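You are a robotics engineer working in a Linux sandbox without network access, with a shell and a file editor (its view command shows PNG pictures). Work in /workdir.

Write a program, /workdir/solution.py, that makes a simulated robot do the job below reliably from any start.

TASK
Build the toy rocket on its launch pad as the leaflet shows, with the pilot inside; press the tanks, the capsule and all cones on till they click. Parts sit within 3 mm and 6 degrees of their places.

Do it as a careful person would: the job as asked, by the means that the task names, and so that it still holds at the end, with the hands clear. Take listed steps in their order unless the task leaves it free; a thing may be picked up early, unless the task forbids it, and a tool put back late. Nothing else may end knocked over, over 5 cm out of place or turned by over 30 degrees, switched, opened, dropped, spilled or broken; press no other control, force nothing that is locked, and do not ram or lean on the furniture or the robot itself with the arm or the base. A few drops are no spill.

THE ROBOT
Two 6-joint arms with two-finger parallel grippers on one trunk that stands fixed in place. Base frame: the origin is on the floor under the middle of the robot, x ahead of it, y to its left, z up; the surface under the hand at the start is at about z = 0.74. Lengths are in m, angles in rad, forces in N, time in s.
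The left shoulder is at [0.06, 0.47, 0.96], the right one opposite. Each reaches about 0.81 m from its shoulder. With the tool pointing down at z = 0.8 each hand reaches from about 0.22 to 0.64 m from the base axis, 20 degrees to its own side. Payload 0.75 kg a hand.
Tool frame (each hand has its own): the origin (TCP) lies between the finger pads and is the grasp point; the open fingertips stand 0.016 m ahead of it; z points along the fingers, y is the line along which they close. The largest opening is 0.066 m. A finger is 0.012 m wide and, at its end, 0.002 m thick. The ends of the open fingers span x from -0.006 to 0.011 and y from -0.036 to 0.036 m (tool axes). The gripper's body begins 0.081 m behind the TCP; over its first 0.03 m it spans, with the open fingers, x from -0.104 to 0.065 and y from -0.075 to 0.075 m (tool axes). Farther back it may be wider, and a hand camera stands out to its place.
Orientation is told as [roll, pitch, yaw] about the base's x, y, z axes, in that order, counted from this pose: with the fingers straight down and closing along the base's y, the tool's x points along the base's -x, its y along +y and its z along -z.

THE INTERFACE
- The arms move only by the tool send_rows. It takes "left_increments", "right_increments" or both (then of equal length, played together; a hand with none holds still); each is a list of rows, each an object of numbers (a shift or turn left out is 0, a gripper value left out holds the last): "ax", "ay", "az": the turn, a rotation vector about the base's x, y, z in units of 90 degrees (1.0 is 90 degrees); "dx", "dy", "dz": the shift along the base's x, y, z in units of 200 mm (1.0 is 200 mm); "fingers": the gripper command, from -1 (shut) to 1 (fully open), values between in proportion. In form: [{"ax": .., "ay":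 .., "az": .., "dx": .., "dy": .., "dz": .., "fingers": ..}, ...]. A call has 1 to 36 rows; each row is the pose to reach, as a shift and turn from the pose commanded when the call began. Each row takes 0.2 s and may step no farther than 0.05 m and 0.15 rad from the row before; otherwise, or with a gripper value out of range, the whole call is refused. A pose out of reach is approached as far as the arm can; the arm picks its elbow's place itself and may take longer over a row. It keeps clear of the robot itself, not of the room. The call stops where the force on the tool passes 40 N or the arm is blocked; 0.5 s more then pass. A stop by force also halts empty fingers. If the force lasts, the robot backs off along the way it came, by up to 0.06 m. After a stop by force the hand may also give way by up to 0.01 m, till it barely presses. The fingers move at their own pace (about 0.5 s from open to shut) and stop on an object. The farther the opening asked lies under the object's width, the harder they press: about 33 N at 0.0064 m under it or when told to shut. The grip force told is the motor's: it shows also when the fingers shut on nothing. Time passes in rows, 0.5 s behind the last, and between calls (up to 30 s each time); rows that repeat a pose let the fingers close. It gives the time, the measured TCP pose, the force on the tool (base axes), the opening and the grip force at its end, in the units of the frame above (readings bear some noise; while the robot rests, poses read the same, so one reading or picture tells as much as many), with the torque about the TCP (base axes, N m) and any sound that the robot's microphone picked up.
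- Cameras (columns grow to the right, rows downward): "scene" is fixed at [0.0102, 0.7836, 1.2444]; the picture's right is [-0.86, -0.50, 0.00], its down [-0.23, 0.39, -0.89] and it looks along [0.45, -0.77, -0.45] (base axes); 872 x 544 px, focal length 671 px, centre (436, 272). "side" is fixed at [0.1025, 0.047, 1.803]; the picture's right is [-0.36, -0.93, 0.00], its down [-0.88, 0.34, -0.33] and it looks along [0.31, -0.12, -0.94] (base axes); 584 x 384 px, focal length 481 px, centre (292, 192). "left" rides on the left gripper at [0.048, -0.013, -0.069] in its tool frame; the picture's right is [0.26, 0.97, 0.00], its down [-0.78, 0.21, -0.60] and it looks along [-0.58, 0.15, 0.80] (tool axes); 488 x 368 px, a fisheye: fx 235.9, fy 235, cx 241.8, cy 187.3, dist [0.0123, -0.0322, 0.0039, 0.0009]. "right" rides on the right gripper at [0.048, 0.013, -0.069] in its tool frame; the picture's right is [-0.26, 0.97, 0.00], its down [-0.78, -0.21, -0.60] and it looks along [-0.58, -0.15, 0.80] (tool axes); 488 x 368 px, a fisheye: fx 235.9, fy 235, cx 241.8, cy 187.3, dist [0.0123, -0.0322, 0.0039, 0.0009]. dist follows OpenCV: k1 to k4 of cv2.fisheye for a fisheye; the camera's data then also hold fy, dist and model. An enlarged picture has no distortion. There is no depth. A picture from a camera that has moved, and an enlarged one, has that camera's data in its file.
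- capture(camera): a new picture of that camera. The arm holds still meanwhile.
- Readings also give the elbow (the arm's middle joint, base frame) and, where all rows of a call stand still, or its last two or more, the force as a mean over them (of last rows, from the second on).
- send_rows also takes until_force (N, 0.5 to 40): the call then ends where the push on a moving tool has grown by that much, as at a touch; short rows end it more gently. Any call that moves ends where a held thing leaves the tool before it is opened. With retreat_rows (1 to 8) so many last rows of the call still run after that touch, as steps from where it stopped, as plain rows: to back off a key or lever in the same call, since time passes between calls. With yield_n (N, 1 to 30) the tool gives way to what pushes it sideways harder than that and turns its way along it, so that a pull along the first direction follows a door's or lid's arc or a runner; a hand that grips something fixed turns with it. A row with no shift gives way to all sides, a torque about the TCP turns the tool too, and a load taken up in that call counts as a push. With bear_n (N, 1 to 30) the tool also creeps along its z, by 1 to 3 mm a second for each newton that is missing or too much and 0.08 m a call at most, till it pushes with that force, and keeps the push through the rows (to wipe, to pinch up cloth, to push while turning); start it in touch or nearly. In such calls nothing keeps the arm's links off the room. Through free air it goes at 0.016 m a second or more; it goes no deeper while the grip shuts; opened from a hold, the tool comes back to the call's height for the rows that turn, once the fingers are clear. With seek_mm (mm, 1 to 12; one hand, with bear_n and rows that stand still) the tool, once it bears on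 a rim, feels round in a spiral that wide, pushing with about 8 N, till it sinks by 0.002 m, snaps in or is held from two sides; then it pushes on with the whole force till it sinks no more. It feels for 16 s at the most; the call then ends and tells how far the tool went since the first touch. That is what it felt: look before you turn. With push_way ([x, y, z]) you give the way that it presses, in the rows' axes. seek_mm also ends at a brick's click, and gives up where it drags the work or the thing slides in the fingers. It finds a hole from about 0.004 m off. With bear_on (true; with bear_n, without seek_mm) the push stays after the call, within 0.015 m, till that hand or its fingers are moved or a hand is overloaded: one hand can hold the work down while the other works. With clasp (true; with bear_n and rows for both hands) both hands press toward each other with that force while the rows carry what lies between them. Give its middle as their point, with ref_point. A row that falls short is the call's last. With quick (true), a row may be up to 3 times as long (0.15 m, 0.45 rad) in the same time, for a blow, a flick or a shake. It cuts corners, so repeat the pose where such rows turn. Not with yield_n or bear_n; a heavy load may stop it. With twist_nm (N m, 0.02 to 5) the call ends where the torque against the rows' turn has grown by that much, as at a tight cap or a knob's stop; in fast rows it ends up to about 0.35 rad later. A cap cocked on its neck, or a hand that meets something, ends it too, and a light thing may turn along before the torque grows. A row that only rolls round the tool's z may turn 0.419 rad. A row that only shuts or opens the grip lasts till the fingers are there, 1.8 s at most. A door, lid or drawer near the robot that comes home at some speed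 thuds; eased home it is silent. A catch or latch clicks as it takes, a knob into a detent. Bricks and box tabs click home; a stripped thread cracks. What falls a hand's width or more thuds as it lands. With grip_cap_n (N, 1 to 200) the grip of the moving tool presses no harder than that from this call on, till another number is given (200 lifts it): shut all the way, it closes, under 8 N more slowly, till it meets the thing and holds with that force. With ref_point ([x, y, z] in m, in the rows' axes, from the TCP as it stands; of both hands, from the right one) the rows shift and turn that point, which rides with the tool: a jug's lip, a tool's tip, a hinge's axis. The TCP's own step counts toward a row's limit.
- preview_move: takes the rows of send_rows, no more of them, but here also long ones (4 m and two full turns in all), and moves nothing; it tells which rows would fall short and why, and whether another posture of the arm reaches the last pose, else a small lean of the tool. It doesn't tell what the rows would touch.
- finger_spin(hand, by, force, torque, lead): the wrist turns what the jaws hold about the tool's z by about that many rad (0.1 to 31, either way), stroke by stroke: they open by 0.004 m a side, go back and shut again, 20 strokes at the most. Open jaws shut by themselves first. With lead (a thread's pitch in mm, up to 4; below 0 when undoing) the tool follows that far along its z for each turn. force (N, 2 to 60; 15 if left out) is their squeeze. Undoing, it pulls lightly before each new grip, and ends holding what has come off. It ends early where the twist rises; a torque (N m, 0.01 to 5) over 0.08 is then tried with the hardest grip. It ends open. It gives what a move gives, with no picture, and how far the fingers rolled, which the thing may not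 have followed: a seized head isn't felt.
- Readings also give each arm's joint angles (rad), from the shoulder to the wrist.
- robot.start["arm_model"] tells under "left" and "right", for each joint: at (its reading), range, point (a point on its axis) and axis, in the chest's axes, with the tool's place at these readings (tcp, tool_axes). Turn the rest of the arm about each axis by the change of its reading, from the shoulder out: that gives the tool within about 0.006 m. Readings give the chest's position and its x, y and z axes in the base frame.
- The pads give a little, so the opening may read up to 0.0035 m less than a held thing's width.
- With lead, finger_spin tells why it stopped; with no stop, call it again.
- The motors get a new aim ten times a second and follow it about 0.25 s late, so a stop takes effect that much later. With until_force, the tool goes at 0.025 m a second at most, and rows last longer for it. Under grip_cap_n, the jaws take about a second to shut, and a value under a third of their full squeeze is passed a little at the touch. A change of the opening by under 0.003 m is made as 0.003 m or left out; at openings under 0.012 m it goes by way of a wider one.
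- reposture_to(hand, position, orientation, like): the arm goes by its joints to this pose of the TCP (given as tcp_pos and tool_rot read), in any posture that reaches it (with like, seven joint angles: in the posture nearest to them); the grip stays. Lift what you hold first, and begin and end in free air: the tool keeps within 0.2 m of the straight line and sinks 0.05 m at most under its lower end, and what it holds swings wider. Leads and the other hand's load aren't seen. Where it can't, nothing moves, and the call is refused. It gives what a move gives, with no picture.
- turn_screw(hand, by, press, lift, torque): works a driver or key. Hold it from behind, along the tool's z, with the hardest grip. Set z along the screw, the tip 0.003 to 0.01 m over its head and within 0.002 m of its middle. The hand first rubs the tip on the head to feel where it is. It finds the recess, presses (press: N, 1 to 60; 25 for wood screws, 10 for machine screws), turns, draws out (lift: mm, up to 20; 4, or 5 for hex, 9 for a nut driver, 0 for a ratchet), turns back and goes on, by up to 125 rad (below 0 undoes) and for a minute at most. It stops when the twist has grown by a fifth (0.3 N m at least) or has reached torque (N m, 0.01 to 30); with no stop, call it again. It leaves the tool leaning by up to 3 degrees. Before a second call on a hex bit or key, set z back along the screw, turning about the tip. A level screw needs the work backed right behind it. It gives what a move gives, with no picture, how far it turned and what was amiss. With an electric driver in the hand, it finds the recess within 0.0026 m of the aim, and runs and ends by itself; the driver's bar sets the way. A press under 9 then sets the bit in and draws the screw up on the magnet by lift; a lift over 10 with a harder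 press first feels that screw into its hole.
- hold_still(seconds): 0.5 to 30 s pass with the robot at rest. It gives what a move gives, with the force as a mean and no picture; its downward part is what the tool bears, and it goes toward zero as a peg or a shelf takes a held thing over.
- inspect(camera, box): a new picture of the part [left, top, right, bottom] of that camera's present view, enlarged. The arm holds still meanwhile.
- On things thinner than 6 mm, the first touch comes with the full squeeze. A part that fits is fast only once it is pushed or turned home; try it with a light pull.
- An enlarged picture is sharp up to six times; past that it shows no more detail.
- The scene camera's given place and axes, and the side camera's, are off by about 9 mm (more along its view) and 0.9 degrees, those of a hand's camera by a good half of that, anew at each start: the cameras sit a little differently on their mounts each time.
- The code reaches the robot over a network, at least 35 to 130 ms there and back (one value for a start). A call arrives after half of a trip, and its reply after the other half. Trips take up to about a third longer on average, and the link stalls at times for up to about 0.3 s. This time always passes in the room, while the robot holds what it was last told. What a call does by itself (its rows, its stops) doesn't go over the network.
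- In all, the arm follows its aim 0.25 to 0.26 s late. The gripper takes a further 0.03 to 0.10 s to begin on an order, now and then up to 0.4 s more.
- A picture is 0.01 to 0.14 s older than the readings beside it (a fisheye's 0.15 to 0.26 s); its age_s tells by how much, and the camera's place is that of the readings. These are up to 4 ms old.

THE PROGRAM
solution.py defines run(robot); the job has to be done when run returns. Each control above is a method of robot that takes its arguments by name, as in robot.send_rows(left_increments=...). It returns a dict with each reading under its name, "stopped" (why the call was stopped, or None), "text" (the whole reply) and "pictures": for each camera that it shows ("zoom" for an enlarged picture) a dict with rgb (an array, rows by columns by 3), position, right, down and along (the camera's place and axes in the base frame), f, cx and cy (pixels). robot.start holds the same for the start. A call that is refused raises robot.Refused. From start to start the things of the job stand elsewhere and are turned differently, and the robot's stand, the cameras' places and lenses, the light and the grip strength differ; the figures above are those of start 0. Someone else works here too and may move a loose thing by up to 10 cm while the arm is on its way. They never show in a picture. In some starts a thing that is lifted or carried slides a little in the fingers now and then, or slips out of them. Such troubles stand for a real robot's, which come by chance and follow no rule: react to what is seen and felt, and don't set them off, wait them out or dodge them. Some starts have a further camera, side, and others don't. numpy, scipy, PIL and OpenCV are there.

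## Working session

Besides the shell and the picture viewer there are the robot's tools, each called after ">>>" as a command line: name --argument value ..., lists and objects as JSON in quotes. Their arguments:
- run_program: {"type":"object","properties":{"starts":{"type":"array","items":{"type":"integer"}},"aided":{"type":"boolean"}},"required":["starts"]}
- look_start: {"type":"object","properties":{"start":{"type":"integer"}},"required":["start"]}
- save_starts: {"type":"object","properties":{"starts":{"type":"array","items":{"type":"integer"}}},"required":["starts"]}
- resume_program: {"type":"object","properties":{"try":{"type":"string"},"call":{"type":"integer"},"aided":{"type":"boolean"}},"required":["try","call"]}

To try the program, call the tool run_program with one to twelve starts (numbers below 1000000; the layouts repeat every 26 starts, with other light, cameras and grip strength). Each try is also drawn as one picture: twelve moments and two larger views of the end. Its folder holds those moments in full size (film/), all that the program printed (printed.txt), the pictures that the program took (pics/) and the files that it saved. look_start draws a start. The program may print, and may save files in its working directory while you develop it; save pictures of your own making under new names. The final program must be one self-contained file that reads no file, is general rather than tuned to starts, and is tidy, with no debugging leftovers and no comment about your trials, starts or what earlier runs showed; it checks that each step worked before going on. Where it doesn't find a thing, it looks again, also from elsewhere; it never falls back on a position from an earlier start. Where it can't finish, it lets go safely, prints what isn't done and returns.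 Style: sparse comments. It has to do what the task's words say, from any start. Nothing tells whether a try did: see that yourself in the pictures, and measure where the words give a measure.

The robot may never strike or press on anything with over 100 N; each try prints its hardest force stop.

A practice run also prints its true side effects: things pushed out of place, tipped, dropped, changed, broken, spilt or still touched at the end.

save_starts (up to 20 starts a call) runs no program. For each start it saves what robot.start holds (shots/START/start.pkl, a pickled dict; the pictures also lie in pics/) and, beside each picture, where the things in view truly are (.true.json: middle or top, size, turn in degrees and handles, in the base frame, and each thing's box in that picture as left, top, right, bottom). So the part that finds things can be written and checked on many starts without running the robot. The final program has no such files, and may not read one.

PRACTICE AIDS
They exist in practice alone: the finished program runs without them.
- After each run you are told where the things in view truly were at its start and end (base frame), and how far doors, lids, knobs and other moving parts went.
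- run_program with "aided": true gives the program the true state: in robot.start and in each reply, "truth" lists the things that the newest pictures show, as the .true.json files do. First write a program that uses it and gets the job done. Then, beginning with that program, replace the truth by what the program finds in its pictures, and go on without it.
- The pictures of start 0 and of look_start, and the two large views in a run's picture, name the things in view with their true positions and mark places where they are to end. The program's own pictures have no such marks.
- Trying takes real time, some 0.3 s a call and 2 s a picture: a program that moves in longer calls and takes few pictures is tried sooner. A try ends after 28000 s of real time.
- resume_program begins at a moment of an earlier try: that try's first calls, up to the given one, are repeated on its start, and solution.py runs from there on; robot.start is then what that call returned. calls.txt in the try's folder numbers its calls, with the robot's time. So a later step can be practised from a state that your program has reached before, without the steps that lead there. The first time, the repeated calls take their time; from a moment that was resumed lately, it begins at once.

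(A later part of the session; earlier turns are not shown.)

```bash
cd /workdir; for s in 23 25 27 17; do echo "=== $s"; awk '/^==/{last=$2" "$4} /^Trouble/{print last": "$0} /stopped|heard: [^s]/' runs/029_start$s/log.txt | cut -c1-200; grep plan runs/029_start$s/log.txt | cut -c1-200; done
```

```text
=== 23
   [299 send_rows] the right upper arm leant on something, up to 41 N | hardest press of base, trunk or arm so far: 41 N | stopped in row 7 (right hand): the arm was blocked (upper arm on something ou
fuel 291: Trouble: the right arm stopped in row 7 (right hand): the arm was blocked (upper arm on something outside); the commanded pose is now the measured one.
Trouble: the right arm stopped in row 7 (right hand): the arm was blocked (upper arm on something outside); the commanded pose is now the measured one.
booster 363: Trouble: the yoke does not go in.
booster 363: Trouble: the yoke does not go in.
   [555 send_rows] heard: thud, thud | hardest press of base, trunk or arm so far: 41 N
booster 363: Trouble: the yoke is not on the rocket.
booster 363: Trouble: no yoke is in sight.
booster 363: Trouble: no yoke is in sight.
booster 363: Trouble: no yoke is in sight.
     plan fin 28.8 tilt 28 q [ 16.  38.  90.  37.  47. -96.]
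     plan fin 28.6 tilt 28 q [ 33.  37.  91.  37.  39. -82.]
     plan fin 28.9 tilt 28 q [ 18.  32. 102.  38.  43. -99.]
     plan fin 28.6 tilt 28 q [ 29.  45.  77.  35.  46. -82.]
     plan fin 28.6 tilt 28 q [ 29.  45.  77.  35.  46. -82.]
     plan fin 28.6 tilt 28 q [ 29.  45.  75.  34.  47. -79.]
     plan fin 19.0 tilt 35 q [  13.   39.   92.   47.   48. -106.]
     plan fin 18.9 tilt 35 q [ 30.  37.  94.  50.  37. -96.]
     plan fin 19.1 tilt 35 q [  15.   33.  103.   48.   45. -110.]
     plan fin 18.9 tilt 35 q [ 30.  37.  94.  50.  37. -96.]
     plan fin 18.9 tilt 35 q [ 30.  38.  93.  50.  39. -95.]
     plan fin 26.1 tilt 35 q [  13.   39.   92.   47.   48. -106.]
     plan fin 26.2 tilt 35 q [  15.   33.  103.   48.   45. -110.]
     plan fin 26.1 tilt 35 q [  13.   39.   92.   47.   48. -106.]
     plan fin 26.1 tilt 35 q [  14.   39.   91.   46.   49. -105.]
     plan fin 34.6 tilt 42 q [  13.   34.  104.   57.   48. -120.]
     plan fin 34.6 tilt 42 q [  13.   34.  104.   57.   48. -120.]
     plan fin 34.6 tilt 42 q [  13.   34.  106.   60.   47. -121.]
     plan yoke 48.9 tilt 35 q [ 21.  49.  77.  42.  31. -69.]
     plan yoke 48.9 tilt 35 q [ 21.  49.  77.  42.  31. -69.]
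     plan yoke 48.7 tilt 35 q [ 21.  49.  76.  43.  32. -70.]
=== 25
tail 96: Trouble: the fingers did not close on the fin.
tail 96: Trouble: the fingers did not close on the fin.
fin 237: Trouble: the fin is not where it was.
booster 366: Trouble: the yoke does not go in.
   [535 send_rows] heard: thud
booster 366: Trouble: the yoke is not on the rocket.
booster 366: Trouble: no yoke is in sight.
booster 366: Trouble: no yoke is in sight.
booster 366: Trouble: no yoke is in sight.
booster 366: Trouble: no yoke is in sight.
     plan fin 34.5 tilt 42 q [  15.   36.  100.   57.   52. -116.]
     plan fin 34.3 tilt 42 q [  13.   45.   84.   52.   60. -111.]
     plan fin 34.9 tilt 35 q [ 31.  41.  86.  44.  46. -88.]
     plan fin 34.4 tilt 42 q [ 26.  50.  72.  48.  55. -95.]
     plan fin 34.3 tilt 42 q [  13.   45.   84.   52.   60. -111.]
     plan fin 34.3 tilt 42 q [  13.   45.   83.   50.   60. -109.]
     plan fin 34.5 tilt 42 q [  15.   36.  100.   57.   52. -116.]
     plan fin 36.3 tilt 42 q [  14.   43.   85.   50.   57. -110.]
     plan fin 34.9 tilt 35 q [ 31.  41.  86.  44.  46. -88.]
     plan fin 34.8 tilt 35 q [ 28.  50.  68.  37.  56. -85.]
     plan fin 34.5 tilt 42 q [  15.   36.  100.   57.   52. -116.]
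     plan fin 34.4 tilt 42 q [  16.   37.  100.   58.   49. -115.]
     plan fin 37.0 tilt 42 q [  17.   39.   97.   55.   51. -113.]
     plan fin 36.3 tilt 42 q [  14.   43.   85.   50.   57. -110.]
     plan fin 34.2 tilt 42 q [  29.   42.   89.   57.   46. -102.]
     plan fin 34.8 tilt 35 q [ 28.  50.  68.  37.  56. -85.]
     plan fin 34.2 tilt 42 q [  29.   42.   89.   57.   46. -102.]
     plan fin 34.5 tilt 42 q [  29.   43.   86.   54.   49. -101.]
     plan fin 24.7 tilt 42 q [  17.   39.   97.   55.   51. -113.]
     plan fin 24.1 tilt 42 q [  14.   43.   85.   50.   57. -110.]
     plan fin 22.6 tilt 35 q [ 28.  50.  68.  37.  56. -85.]
     plan fin 22.6 tilt 35 q [ 28.  50.  68.  37.  56. -85.]
     plan fin 22.7 tilt 35 q [ 28.  51.  66.  38.  56. -84.]
     plan fin 28.1 tilt 35 q [  20.   37.   96.   44.   49. -102.]
     plan fin 27.4 tilt 35 q [  16.   42.   84.   41.   55. -101.]
     plan fin 27.4 tilt 35 q [  16.   42.   84.   41.   55. -101.]
     plan fin 27.4 tilt 35 q [  16.   44.   81.   41.   58. -100.]
     plan fin 39.6 tilt 42 q [  17.   39.   97.   55.   51. -113.]
     plan fin 39.6 tilt 42 q [  17.   39.   97.   55.   51. -113.]
     plan fin 73.4 tilt 42 q [  18.   40.   97.   56.   47. -114.]
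     plan fin 37.7 tilt 42 q [  14.   38.   99.   57.   53. -117.]
     plan fin 37.7 tilt 42 q [  14.   38.   99.   57.   53. -117.]
     plan fin 37.7 tilt 42 q [  14.   37.   99.   56.   53. -115.]
     plan booster 12.5 tilt 49 q [ 36.  54.  52. -13.  28.  16.]
     plan yoke 61.8 tilt 42 q [ 21.  53.  72.  52.  36. -80.]
     plan yoke 61.8 tilt 42 q [ 21.  53.  72.  52.  36. -80.]
     plan yoke 62.4 tilt 42 q [ 21.  54.  70.  51.  38. -78.]
=== 27
explored 34: Trouble: the fingers did not close on the pad.
explored 34: Trouble: the fingers did not close on the pad.
explored 34: Trouble: the fingers did not close on the pad.
explored 34: Trouble: the fingers did not close on the pad.
explored 34: Trouble: the fingers did not close on the pad.
explored 34: Trouble: the fingers did not close on the pad.
=== 17
   [208 send_rows] stopped in row 5 (right hand): the held thing left the tool; the commanded pose is now the measured one
fin 200: Trouble: the right arm stopped in row 5 (right hand): the held thing left the tool; the commanded pose is now the measured one.
Trouble: the right arm stopped in row 5 (right hand): the held thing left the tool; the commanded pose is now the measured one.
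fin 200: Trouble: the fin is not where it was.
fin 200: Trouble: the fin is not where it was.
fin 200: Trouble: the fin is not where it was.
fin 200: Trouble: the fin is not where it was.
fin 200: Trouble: the fin is not where it was.
     plan fin 18.2 tilt 21 q [   4.   21.  119.   33.   42. -109.]
     plan fin 18.2 tilt 21 q [ 24.  18. 125.  41.  32. -98.]
     plan fin 17.9 tilt 21 q [ 22.  24. 115.  36.  36. -92.]
     plan fin 18.3 tilt 21 q [   4.   15.  131.   37.   38. -113.]
     plan fin 17.9 tilt 21 q [ 22.  24. 115.  36.  36. -92.]
     plan fin 18.0 tilt 21 q [ 22.  24. 115.  37.  37. -94.]
     plan fin 29.2 tilt 28 q [  -0.   22.  119.   42.   45. -120.]
     plan fin 29.2 tilt 28 q [  20.   19.  127.   55.   34. -114.]
     plan fin 29.3 tilt 28 q [  -1.   17.  131.   46.   42. -125.]
     plan fin 29.2 tilt 28 q [  -0.   22.  119.   42.   45. -120.]
     plan fin 29.2 tilt 28 q [  -0.   23.  120.   44.   45. -121.]
     plan fin 28.6 tilt 28 q [  20.   19.  127.   55.   34. -114.]
     plan fin 28.7 tilt 28 q [  -1.   17.  131.   46.   42. -125.]
     plan fin 28.6 tilt 28 q [  20.   19.  127.   55.   34. -114.]
     plan fin 28.6 tilt 28 q [  21.   19.  127.   55.   34. -112.]
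     plan fin 30.4 tilt 28 q [  -1.   17.  131.   46.   42. -125.]
     plan fin 30.4 tilt 28 q [  -1.   17.  131.   46.   42. -125.]
     plan fin 30.5 tilt 28 q [  -1.   17.  131.   48.   41. -127.]
     plan fin 30.7 tilt 28 q [ 35.  26. 114. -23.  59. 144.]
     plan fin 30.7 tilt 28 q [ 35.  26. 114. -23.  59. 144.]
     plan fin 30.6 tilt 28 q [ 33.  29. 109. -17.  64. 141.]
     plan fin 30.7 tilt 28 q [ 35.  27. 114. -23.  58. 145.]
     plan fin 30.7 tilt 28 q [ 35.  27. 114. -23.  58. 145.]
     plan fin 30.6 tilt 28 q [ 34.  29. 109. -18.  65. 141.]
     plan fin 30.7 tilt 28 q [ 33.  24. 116. -20.  55. 144.]
     plan fin 30.7 tilt 28 q [ 33.  24. 116. -20.  55. 144.]
     plan fin 30.6 tilt 28 q [ 30.  21. 120. -18.  47. 139.]
     plan fin 30.6 tilt 28 q [ 30.  21. 120. -18.  47. 139.]
     plan fin 30.3 tilt 28 q [ 25.  22. 118.  -8.  49. 129.]
     plan fin 30.7 tilt 28 q [ 35.  27. 114. -23.  58. 145.]
     plan fin 30.7 tilt 28 q [ 35.  27. 114. -23.  58. 145.]
    self.take(arm, part, lambda: plan(part)[1])
```

```bash
cd /workdir; wc -l src/*.py; cat src/h_job.py
```

```text
  108 src/a_geom.py
  188 src/b_shapes.py
   82 src/c_models.py
  232 src/d_vision.py
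  298 src/e_arm.py
  189 src/f_search.py
  140 src/g_plan.py
  571 src/h_job.py
 1808 total


# ---------------------------------------------------------------- the job

STATION = np.array([0.39, -0.02])
BENCH_HEIGHT, STAND_HEIGHT, TABLE_LENGTH = 0.125, 0.14, 1.02
TABLE_VIEWS = ((-0.10, 0.10, 0.95, 15, -20), (-0.14, 0.32, 0.99, 5, 0), (-0.02, 0.38, 0.98, 15, -65),
               (-0.06, 0.22, 0.98, 10, 45))


class Part:
    def __init__(self, kind, T):
        self.kind, self.shape, self.T = kind, kind.shape, T
        self.arm = self.hold = self.gripped = self.bound = self.seat = None
        self.snaps, self.misses, self.grasps, self.lost = 0, 0, [], False

    def clicked(self):
        return self.arm.snaps > self.snaps

    def middle(self):
        return apply(self.T, self.shape.middle)

    def doubt(self, shift, tilt):
        return spread(self.T, shift, tilt, 0.01 if self.kind.round else tilt)


class Job:
    def __init__(self, robot):
        self.arms = {side: Arm(robot, side) for side in ("left", "right")}
        self.floor, self.wall = np.full(Survey.SIZE, TABLE), -np.inf
        self.pad, self.origin, self.free = None, None, None
        self.loose, self.fixtures, self.built, self.marks = [], [], [], []

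    # ---- the scene

    def rocket(self):
        return Shape(Placed(SHAPES["pad"], np.eye(4)), *(Placed(kind.shape, T) for kind, T in self.built))

    def bodies(self, without=None):
        parts = [(p.shape, p.T) for p in self.loose if p is not without and p.hold is None]
        return parts + ([] if self.pad is None or without is self.pad else [(self.rocket(), self.pad.T)])

    def terrain(self, without=None):
        return Terrain(self.floor, self.wall, self.bodies(without) + self.fixtures)

    def neighbours(self, part):
        return [(s, T) for s, T in self.bodies(part) if norm(T[:2, 3] - part.T[:2, 3]) < 0.13]

    def over(self, arm, goal, part=None):
        """Two poses that lead the hand and what it holds over everything to above the goal."""
        here = arm.tool()
        hang = 0.02
        if part is not None and part.hold is not None:
            hang = max(hang, *(T[2, 3] - corners(part.shape, T @ part.hold)[:, 2].min() for T in (here, goal)))
        z = self.terrain().highest(here[:3, 3], goal[:3, 3], 0.11) + hang + 0.04
        return [shifted(T, max(z - T[2, 3], 0.0) * UP) for T in (here, goal)]

    def park(self, arm):
        home = pointing([0.3, 0.33 * arm.sign, 1.03], 10 * DEG, 0)
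        if norm(gap(home, arm.tool())[:3]) > 0.05:
            arm.move(*self.over(arm, home), home, width=OPEN)
        if arm.adrift:
            arm.reset(arm.joints(home))

    def use(self, side):
        """The arm of this side, with the other one out of its way."""
        self.park(self.arms["left" if side == "right" else "right"])
        return self.arms[side]

    # ---- finding things

    def tour(self, arm, middle):
        """Pictures of this arm's half of the table, and enlarged ones of the pad where it shows."""
        views, zooms = [], []
        for x, y, z, tilt, yaw in TABLE_VIEWS:
            T = pointing([middle[0] + x, middle[1] + y * arm.sign, z], tilt * DEG, yaw * DEG * arm.sign)
            arm.move(*self.over(arm, T), width=OPEN)
            self.glance(arm, views, zooms)
        return views, zooms

    def glance(self, arm, views, zooms):
        views.append(arm.look())
        guess = spot_pad(views[-1])
        if guess is not None and not self.built:
            zooms.append((arm.look(corners(SHAPES["pad"], guess), 15), guess))
        return guess

    def explore(self):
        """Looks over the table with both hands and calibrates the arms on the pad."""
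        views, zooms = {}, []
        for arm in self.arms.values():
            arm.reset(arm.joints(pointing([0.3, 0.33 * arm.sign, 1.03], 10 * DEG, 0)))
        for arm in self.arms.values():
            views[arm], guess = [], None
            for x, y in ((0.36, 0.14), (0.42, 0.05), (0.3, 0.05)):
                arm.move(pointing([x, y * arm.sign, 1.02], 8 * DEG, -10 * DEG * arm.sign), width=OPEN)
                arm.gain = arm.gain * balance(arm.look())
                guess = self.glance(arm, views[arm], zooms)
                if guess is not None:
                    break
            if guess is None:
                raise Trouble("the launch pad is not in sight")
            more = self.tour(arm, guess[:3, 3])
            views[arm] += more[0]
            zooms += more[1]
            self.park(arm)
            find_fingers(arm, views[arm])
        self.sight_pad(zooms)
        for arm in views:
            views[arm] = [arm.placed(view) for view in views[arm]]
        self.map_floor(Survey(sum(views.values(), [])))
        for arm in views:
            self.search(arm, Survey(views[arm]))

    def sight_pad(self, zooms):
        fits = [(view, turned_pad(view.arm.placed(view), guess)) for view, guess in zooms]
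        fits = [(view, ways) for view, ways in fits if max(f.score for f in ways) > 0.55 and ways[0].count > 120]
        if len({view.arm for view, _ in fits}) < 2:
            raise Trouble("the launch pad does not show clearly")

        def like(ways, T):
            return max(ways, key=lambda f: abs(f.T[:3, 0] @ T[:3, 0]))

        T = max((f.T for f in max(fits, key=lambda v: v[1][0].score * v[1][0].count)[1]),
                key=lambda T: sum(like(ways, T).score for _, ways in fits))
        mark = Landmark(T)
        for view, ways in fits:
            found = like(ways, T)
            if found.T[:3, 0] @ T[:3, 0] < 0:
                found.T = found.T @ spun(np.pi)
            mark.add(view, found)
        self.marks = [mark]
        calibrate(list(self.arms.values()), self.marks)
        if np.mean(np.array(mark.misses()) < 0.004) < 0.6:
            raise Trouble("the views of the launch pad do not agree")
        self.pad = Part(KINDS["pad"], mark.T)
        self.origin = mark.T[:3, 3]

    def map_floor(self, survey):
        """Marks the boards, their pegs, the leaflet and the furniture, and where the table is bare."""
        wood, grey = (survey.tinted(colour, TABLE + 0.005) for colour in (WOOD, WHITE))
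        boards = cv2.morphologyEx((wood > 0.5).astype(np.uint8), cv2.MORPH_OPEN, disc(0.006))
        boards = cv2.morphologyEx(boards, cv2.MORPH_CLOSE, disc(0.024)) > 0
        X, Y, _ = np.moveaxis(Survey.grid(0.0), -1, 0)
        x, y = X - self.origin[0], Y - self.origin[1]
        notch = find_notch(grey, (np.abs(x - 0.12) < 0.15) & (np.abs(y - 0.43) < 0.12))
        bench = BENCH_HEIGHT * ((X > notch[0] - 0.006) & (Y > notch[1] - 0.003))
        leaflet = np.clip(2 * (x - 0.115), 0, 0.26) * (np.abs(y) < 0.25)
        pegs = boards * (0.006 + 0.006 * (grey > 0.75))
        self.floor = TABLE + np.maximum.reduce([pegs, leaflet, bench, STAND_HEIGHT * (X < 0.17)])
        self.wall = notch[1] - TABLE_LENGTH
        self.free = (self.floor <= TABLE) & ((grey > 0.4) | (np.hypot(x, y) < 0.1))

    def wanted(self, kind):
        """How many parts of this kind are not on the rocket yet."""
        return len(dict(STEPS)[kind.name]) - sum(k is kind for k, _ in self.built)

    def search(self, arm, survey):
        """Finds the parts of this arm's side that are not known, and shares the likely spots out among them."""
        grid = Survey.grid(0.0)
        x, y, _ = np.moveaxis(grid - self.origin, -1, 0)
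        region = (np.abs(x + 0.04) < 0.25) & (np.abs(y * arm.sign - 0.29) < 0.27) & (self.floor < TABLE + 0.1)
        self.loose = [p for p in self.loose if not (p.lost and p.kind.side == arm.side)]
        for part, radius in [(self.pad, 0.075)] + [(p, 0.02) for p in self.loose]:
            region &= np.linalg.norm((grid - part.middle())[..., :2], axis=-1) > radius
        kinds = [k for k in KINDS.values() if k.side == arm.side
                 for _ in range(self.wanted(k) - sum(p.kind is k for p in self.loose))]
        hits = []
        for kind in dict.fromkeys(kinds):
            for T in survey.find(kind.shape, kind.colour, kind.stances, region, kinds.count(kind) + 3):
                part = Part(kind, T)
                fits = [fit(view, kind.shape, T, part.doubt(0.005, 0.12), (), (5, 4, 3)) for view in survey.views]
                hits.append((sum(f.score * f.count for f in fits) / (sum(f.count for f in fits) + 10), part))
        spots = []
        for score, part in sorted(hits, key=lambda h: -h[0]):
            spot = next((s for at, s in spots if norm((at - part.middle())[:2]) < 0.025), None)
            if spot is None:
                spots.append((part.middle(), spot := {}))
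            spot.setdefault(part.kind, (score, part))
        table = np.array([[spot.get(kind, [0])[0] for _, spot in spots] for kind in kinds]).reshape(len(kinds), -1)
        views = [(view, view.C, [view.hand]) for view in survey.views]
        for i, j in zip(*linear_sum_assignment(-table ** 2)):
            if table[i, j] > 0.45:
                part = spots[j][1][kinds[i]][1]
                part.T = max((Fit(part.shape, part.T, views, part.T, part.doubt(0.005, tilt), (5, 4, 3))
                              for tilt in (0.005, 0.12)), key=lambda f: f.score - 0.03 * (lean(f.T) > 2 * DEG)).T
                self.loose.append(part)
        self.fixtures = self.fixtures or [(HOLDER, p.T) for p in self.loose if p.kind.name == "fin"]

    def look_again(self, arm):
        self.search(arm, Survey(self.tour(arm, self.origin)[0]))

    def sight(self, arm, part, reach):
        """Looks closely at a part that rests within reach of its known place."""
        shape = self.rocket() if part is self.pad else part.shape
        around = corners(shape, part.T)
        view = arm.look(np.vstack([around + d for d in np.r_[np.eye(3), -np.eye(3)] * reach]))
        others = self.neighbours(part)
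        still = spread(part.T, reach / 2, 0.01, 0.01 if part.kind.round else 5 * reach)
        found = locate(view, shape, part.T, reach, still, others)
        if found.score < 0.7:
            turns = ([0.3 * level(a) for a in np.arange(6) * np.pi / 3] if part.kind.round
                     else [a * UP for a in (-0.35, -0.17, 0.17, 0.35)])
            guesses = [part.T] + [turned(part.T, turn, shape.middle) for turn in turns if reach > 0.005]
            other = max((locate(view, shape, T, reach, part.doubt(reach, 0.15), others, 1) for T in guesses),
                        key=lambda f: f.score)
            found = other if other.score > found.score + 0.04 else found
        print(f"     sight {part.kind.name} {found.score:.2f} {(gap(found.T, part.T)*U6).round(1)}")  # dbg
        if found.score < (0.45 if reach > 0.005 else 0.33):
            part.lost = True
            raise Trouble(f"the {part.kind.name} is not where it was")
        part.T = found.T

    # ---- taking

    def take(self, arm, part, plan):
        """Grips a part. plan() gives the grasp for the part's present pose."""
        kind, grasp = part.kind, plan()
        rise = max(kind.top - kind.grip[2], 0.012) + 0.025
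        for attempt in range(4):
            above = raised(part.T, rise) @ grasp
            far = norm(gap(above, arm.tool()) * [1, 1, 0, 0.05, 0.05, 0.05]) > 0.02
            arm.settle(above, self.over(arm, above) if far else (), width=kind.opening)
            self.sight(arm, part, 0.008 if attempt else 0.025)
            grasp = grasp if attempt else plan()
            miss = gap(raised(part.T, rise) @ grasp, arm.tool())
            if norm(miss[:3]) < 0.005 and norm(miss[3:]) < 5 * DEG:
                break
        part.grasps.append(grasp)
        for attempt in range(4):
            arm.settle(part.T @ grasp)
            self.sight(arm, part, 0.004)
            miss = inv(part.T @ grasp) @ arm.tool()
            if np.abs(apply(miss, FINGERTIP) - FINGERTIP).max() < 0.0018:
                break
        hold = inv(arm.tool()) @ part.T
        arm.grip(0.0)
        if abs(arm.width + 0.0015 - kind.width) > min(0.005, kind.width / 2):
            arm.grip(kind.opening)
            raise Trouble(f"the fingers did not close on the {kind.name}")
        part.hold = part.gripped = shifted(hold, [0, -apply(hold, kind.grip)[1], 0])
        part.arm, part.snaps = arm, arm.snaps

    def let_go(self, arm, part):
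        """Eases off, opens the fingers and draws them up."""
        arm.play([arm.q + 0.5 * arm.lag])
        arm.grip(min(OPEN, part.kind.width + 0.014))
        part.hold = None
        arm.rise(part.kind.top - part.kind.grip[2] + 0.022)

    # ---- the pad

    def station(self, slots=()):
        """The bare spot where both arms can work best, with the pegs across the right arm and these slots toward it."""
        room = self.free & (self.terrain(self.pad).height <= TABLE + 0.001)
        room = cv2.erode(room.astype(np.uint8), disc(0.084)) > 0
        room[Survey.index(self.pad.T[:3, 3])] = True
        spots = Survey.grid(TABLE)[room]
        spot = self.pad.T[:3, 3] if self.built else spots[np.linalg.norm(spots[:, :2] - STATION, axis=1).argmin()]
        toward = self.arms["right"].chain.shoulder - spot
        return max((upright(spot, heading(toward) + a) for a in (np.pi / 2, -np.pi / 2)),
                   key=lambda T: sum(toward @ (T @ S)[:3, 0] for S in slots))

    def plan_move(self, way, turn):
        """The arm, grasp and path that take the pad easiest and farthest by this way and turn."""
        pad, terrain, options = self.pad, self.terrain(self.pad), []
        points = hand_points(pad.kind.opening)
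        for arm in self.arms.values():
            grasps = [pad.kind.grasp(tilt * DEG, w) for tilt in range(10, 55, 8) for w in pad.kind.ways]
            firsts = [effort(arm, pad.T @ grasp, 0.04, terrain, points) for grasp in grasps]
            for k in np.argsort(firsts)[:24]:
                for s, t in itertools.product((1, 0.5) if norm(way) > 0.04 else (1,), (1, 0.5, 0.25, 0)):
                    if t == 0 and norm(way) < 0.04:
                        continue
                    path = [shifted(pad.T, f * s * way) @ spun(f * t * turn) for f in np.arange(1, 7) / 6]
                    cost = max(effort(arm, T @ grasps[k], 0.04, terrain, points) for T in path[1::2])
                    left = 60 * (1 - s) * norm(way) + 3 * (1 - t) * abs(turn) + 3 * (s * t < 1)
                    options.append((firsts[k] + cost + left, arm, grasps[k], path))
        print(f"     move {min(o[0] for o in options):.1f} {way.round(3)} {turn/DEG:.0f}")  # dbg
        return min(options, key=lambda o: o[0])[1:]

    def move_pad(self, goal, period):
        """Brings the pad to a pose, by as many grips of its post or of the tail as that takes."""
        pad = self.pad
        pad.kind = TAIL_ON_PAD if self.built else KINDS["pad"]
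        for _ in range(8):
            way = (goal[:3, 3] - pad.T[:3, 3]) * [1, 1, 0]
            turn = wrap(heading(goal[:3, 0]) - heading(pad.T[:3, 0]), period)
            if norm(way) < (0.03 if self.built else 0.02) and abs(turn) < 9 * DEG:
                return
            arm, grasp, path = self.plan_move(way, turn)
            self.take(self.use(arm.side), pad, lambda: grasp)
            lift = self.terrain(pad).highest(pad.T[:3, 3], path[-1][:3, 3], 0.075) - TABLE + 0.035
            lift = 0.006 if self.built else min(lift, 0.07)
            carried = [shifted(T, lift * UP) @ inv(pad.hold) for T in (pad.T, *path)]
            arm.move(*carried, shifted(carried[-1], -(lift + 0.004) * UP))
            pad.T = arm.tool() @ pad.hold
            pad.T = upright([*pad.T[:2, 3], path[-1][2, 3]], heading(pad.T[:3, 0]))
            self.let_go(arm, pad)
            self.sight(arm, pad, 0.02)
        raise Trouble("the launch pad does not get to its place")

    # ---- putting on

    def around(self, part, place):
        """Points that span a part on its seat and what lies under it."""
        return apply(self.pad.T @ place, np.vstack([part.shape.corners, np.array(square(35, -25)) * MM]))

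    def slide(self, view, part, held, behind, unsure):
        """The fit of a held part that allows for its having slid in the fingers, if that is clearly better."""
        loose, tool = part.doubt(0.006, 0.15), part.arm.tool()
        across = unit(np.cross(tool[:3, 1], UP))
        shifts = [(x * across - z * UP) * MM for x in (-5, 0, 5) for z in range(0, 17, 4)]
        slid = bettered(view, part.shape, part.T, held, shifts, loose, behind) if unsure else held
        slid = max(slid, locate(view, part.shape, slid.T, 0.008, loose, behind), key=lambda f: f.score)
        if slid.score < held.score + 0.03:
            return held
        part.gripped = inv(tool) @ slid.T
        return slid

    def compare(self, arm, part, place, unsure=False):
        """Fits the held part and the rocket in one picture; gives the part's pose in the frame of its seat."""
        rocket, pad = self.rocket(), self.pad
        part.T = arm.tool() @ part.hold
        view = arm.look(np.vstack([corners(part.shape, part.T), self.around(part, place)]), 15)
        for first in (True, False):
            behind = [(rocket, pad.T)]
            held = fit(view, part.shape, arm.tool() @ part.gripped, part.doubt(0.002, 0.02), behind, (6, 3), part.T)
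            if first:
                held = self.slide(view, part, held, behind, unsure)
            part.T = held.T
            before = [(part.shape, part.T)]
            base = fit(view, rocket, pad.T, pad.doubt(0.003, 0.015), before, (24, 12, 6, 3) if first else (6, 3))
            if first and (unsure or base.score < 0.5):
                moved = locate(view, rocket, pad.T, 0.018, pad.doubt(0.012, 0.02), before)
                base = moved if moved.score > base.score - 0.02 * unsure else base
            pad.T = base.T
        print(f"       {held.score:.2f} {base.score:.2f} {(gap(inv(pad.T @ place) @ part.T, np.eye(4))*U6).round(1)} {arm.force}")  # dbg
        if held.score < 0.35 or base.score < 0.35:
            pad.lost = base.score < 0.35
            raise Trouble(f"the {part.kind.name} and the rocket do not show as they should")
        part.hold = inv(arm.tool()) @ part.T
        return inv(pad.T @ place) @ part.T

    def line_up(self, arm, part, place, first):
        """Brings the held part just over its seat; after repeated misses it aims a little to one side or another."""
        kind = part.kind
        aside = 0.008 * unit(place[:3, 3] * [1, 1, 0]) * (kind.name == "booster")
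        stages = [raised(shifted(place, aside), kind.entry + 0.016)]
        over_top = self.rocket().corners[:, 2].max() - stages[0][2, 3]
        if first and over_top > 0:
            stages.insert(0, raised(stages[0], over_top + 0.02))
        for k, stage in enumerate(stages):
            goal = self.pad.T @ stage @ inv(part.hold)
            arm.settle(goal, self.over(arm, goal, part) if first and not k else ())
            self.compare(arm, part, place, True)
        place = place @ pose(None, 0.0009 * level(2.4 * part.misses) * (part.misses > 1))
        for attempt in range(8):
            arm.settle(self.pad.T @ raised(place, kind.entry + 0.005) @ inv(part.hold))
            miss = self.compare(arm, part, place)
            if norm(miss[:2, 3]) < 0.0006 + 0.00015 * attempt and norm(rvec(miss[:3, :3])) < (1 + 0.3 * attempt) * DEG:
                break
        return miss[2, 3]

    def lower(self, arm, part, place, height, goal):
        """Lowers the held part to under the goal height, working it past whatever it catches on."""
        down = -self.pad.T[:3, 2]
        for attempt in range(3):
            if attempt:
                print("     wiggle")  # dbg
                arm.wiggle(apply(part.T, part.kind.grip), down)
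            else:
                arm.sink((height - max(goal - 0.004, -0.001)) * down)
            height = self.compare(arm, part, place, attempt > 0)[2, 3]
            if height < goal or part.clicked():
                break
        return height

    def press(self, arm, part):
        """Pushes the held part down ever harder till it clicks."""
        touch, point, down = arm.q + arm.lag, part.T[:3, 3], -self.pad.T[:3, 2]
        for force in (10, 16, 22, 27, 31):
            if part.clicked():
                break
            arm.push(touch, point, force * down)
            print(f"     push {force} {arm.force}")  # dbg
        arm.play([(arm.aim + arm.q) / 2, arm.q, arm.q])

    def put_on(self, arm, part, place):
        kind = part.kind
        part.bound = place = place @ spun(best_seat(arm, kind, self.pad.T @ place, part.hold, self.terrain())[1])
        for attempt in range(3):
            height = self.line_up(arm, part, place, not attempt)
            print("     enter")  # dbg
            height = self.lower(arm, part, place, height, kind.entry - 0.003)
            if height < kind.entry - 0.003:
                print("     down")  # dbg
                height = self.lower(arm, part, place, height, kind.drop)
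            if height < max(kind.drop + 0.002, kind.entry - (0.006 if attempt else 0.02)):
                break
            arm.rise(max(kind.entry + 0.012 - height, 0.01))
            part.misses += 1
        else:
            raise Trouble(f"the {kind.name} does not go in")
        part.seat = place
        if kind.click:
            self.press(arm, part)
        if kind.click and not part.clicked():
            arm.wiggle(part.T[:3, 3], -self.pad.T[:3, 2])
            self.press(arm, part)
        self.let_go(arm, part)

    def check(self, arm, part):
        """Looks, if need be from several sides, how far above its seat a part that was let go has come to rest."""
        rocket, pad, place = self.rocket(), self.pad, part.seat
        for side in (0, 0.6, -0.6):
            way = heading(pad.T[:3, 3] - arm.chain.shoulder) + side
            top = apply(pad.T @ place, part.kind.top * UP)
            spot = pointing(top - 0.045 * level(way), 30 * DEG, way)
            spot[2, 3] = z = max(top[2], self.terrain().highest(top, spot[:3, 3] - 0.05 * level(way), 0.06)) + 0.04
            arm.move(shifted(arm.tool(), max(z + 0.02 - arm.tool()[2, 3], 0) * UP), spot)
            view = arm.look(self.around(part, place), 15)
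            base = locate(view, rocket, pad.T, 0.008, pad.doubt(0.008, 0.02), [(part.shape, pad.T @ place)])
            if base.score < 0.35:
                continue
            pad.T, T = base.T, base.T @ place
            sliding = spread(T, 0.0003, 0.012, 0.008 if part.kind.round else 0.05)
            sliding[:3, :3] -= 0.999 * np.outer(T[:3, 2], T[:3, 2]) * sliding[0, 0]
            found = max((fit(view, part.shape, raised(T, z), sliding, [(rocket, base.T)], (10, 5, 3))
                         for z in np.arange(0, part.kind.entry + 0.001, 0.004)), key=lambda f: f.score)
            print(f"     check {(gap(inv(T)@found.T,np.eye(4))*U6).round(1)} {base.score:.2f} {found.score:.2f}")  # dbg
            if found.score > 0.35:
                part.T = found.T
                return (inv(T) @ found.T)[2, 3]
        if base.score < 0.35:
            pad.lost = True
            raise Trouble("the rocket is not where it was")
        part.seat, part.lost = None, True
        raise Trouble(f"the {part.kind.name} is not on the rocket")

    def facing(self, place):
        """How squarely a fin's slot faces the right shoulder."""
        return unit(self.arms["right"].chain.shoulder - self.pad.T[:3, 3]) @ (self.pad.T @ place)[:3, 0]

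    def fetch(self, kind, seats):
        """Takes a part of this kind, unless one is in the hand, and puts it on the handiest free seat."""
        seats = [T for T in seats if not any(k is kind and norm((T - S)[:3, 3]) < MM for k, S in self.built)]
        part = self.held()
        if part is None and kind.name == "fin" and max(map(self.facing, seats)) < 0.5:
            self.move_pad(self.station(seats), 2 * np.pi)
        place, arm = max(seats, key=self.facing), self.use(kind.side)

        def plan(part):
            return best_grasp(arm, kind, part.T, self.pad.T @ place, self.terrain(part), part.grasps)

        if part is None:
            if not any(p.kind is kind and not p.lost for p in self.loose):
                self.look_again(arm)
            parts = [p for p in self.loose if p.kind is kind and not p.lost]
            if not parts:
                raise Trouble(f"no {kind.name} is in sight")
            part = min(parts, key=lambda p: plan(p)[0] if norm(gap(p.T, self.pad.T)[:2]) > 0.06 else 0)
            self.take(arm, part, lambda: plan(part)[1])
            arm.rise(0.035)
        self.put_on(arm, part, place)
        return part

    def add(self, kind, seats):
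        part = next((p for p in self.loose if p.seat is not None), None) or self.fetch(kind, seats)
        height, place = self.check(part.arm, part), part.seat
        part.seat = None
        if not (part.clicked() if kind.click else height < 0.004):
            raise Trouble(f"the {kind.name} is not home")
        self.loose.remove(part)
        self.built.append((kind, place))

    # ---- trouble

    def held(self):
        return next((p for p in self.loose if p.hold is not None), None)

    def find_pad(self, arm):
        """Looks for the pad from above, wherever it has got to."""
        rocket, pad = self.rocket(), self.pad
        for x, y in ((-0.12, 0.06), (-0.06, 0.14), (-0.14, -0.02)):
            spot = pointing([pad.T[0, 3] + x, pad.T[1, 3] + y * arm.sign, 1.0], 15 * DEG, -35 * DEG * arm.sign)
            arm.move(*self.over(arm, spot, self.held()))
            guess = spot_pad(arm.look())
            if guess is None:
                continue
            guess = upright(guess[:3, 3], heading(pad.T[:3, 0]))
            view = arm.look(corners(rocket, guess), 25)
            guesses = [guess @ spun(a * DEG) for a in range(-90, 90, 15)]
            found = max((locate(view, rocket, T, 0.02, spread(T, 0.02, 0.03, 0.15), (), 1) for T in guesses),
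                        key=lambda f: f.score)
            print(f"     pad found {found.score:.2f} {(gap(found.T, pad.T)*U6).round()}")  # dbg
            if found.score > 0.45:
                pad.T, pad.lost = found.T, False
                return
        raise Trouble("the launch pad is not in sight")

    def recover(self):
        """Gets the hands clear and finds out what they still hold."""
        part = self.held()
        if self.pad is not None and self.pad.hold is not None:
            self.pad.T, self.pad.lost = self.pad.arm.tool() @ self.pad.hold, True
            self.pad.arm.grip(min(OPEN, self.pad.kind.width + 0.014))
            self.pad.hold = None
        if part is not None and (part.seat is not None or part.kind.click and part.clicked()):
            part.seat = part.bound
            self.let_go(part.arm, part)
        elif part is not None:
            part.arm.grip(0.0)
            if part.arm.width < 0.001:
                part.hold, part.lost = None, True
                part.arm.grip(part.kind.opening)
        for arm in self.arms.values():
            if arm.tool()[2, 3] < 1.0:
                arm.move(self.over(arm, arm.tool(), self.held())[0])
            if arm.adrift:
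                arm.reset(arm.aim)
        if self.pad is not None and self.pad.lost:
            self.find_pad(min(self.arms.values(), key=lambda a: norm(gap(a.tool(), self.pad.T)[:2])))

    def persist(self, step, *arguments):
        """Does a step, and after trouble does it again."""
        for attempt in range(6):
            try:
                if attempt:
                    self.recover()
                return step(*arguments)
            except Trouble as trouble:
                print(f"Trouble: {trouble}.")
                last = trouble
        raise last

    def set_down(self, part):
        """Puts a held part on the nearest bare spot of the table."""
        arm = part.arm
        room = cv2.erode((self.free & (self.terrain().height <= TABLE + 0.001)).astype(np.uint8), disc(0.045)) > 0
        spots = Survey.grid(TABLE)[room]
        spot = spots[np.linalg.norm(spots[:, :2] - [0.33, 0.2 * arm.sign], axis=1).argmin()]
        part.T = upright(spot, heading((arm.tool() @ part.hold)[:3, 0]))
        goal = part.T @ inv(part.hold)
        arm.settle(goal, self.over(arm, goal, part))
        self.let_go(arm, part)

    def leave(self):
        """Lets go of what is still held and takes both hands away."""
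        if self.held() is not None:
            self.set_down(self.held())
        for arm in self.arms.values():
            self.park(arm)


def run(robot):
    job, undone = Job(robot), []
    try:
        job.persist(job.explore)
        job.persist(job.move_pad, job.station(), np.pi)
        for name, seats in STEPS:
            for _ in seats:
                job.persist(job.add, KINDS[name], seats)
    except Trouble as trouble:
        missing = [name for name, _ in STEPS if job.wanted(KINDS[name])]
        undone.append(f"{trouble}; still to go on: {', '.join(missing)}")
    try:
        job.persist(job.leave)
    except Trouble as trouble:
        undone.append(f"the hands may not be clear, as {trouble}")
    print("Not done: " + "; ".join(undone) + "." if undone else "The rocket is built.")
```

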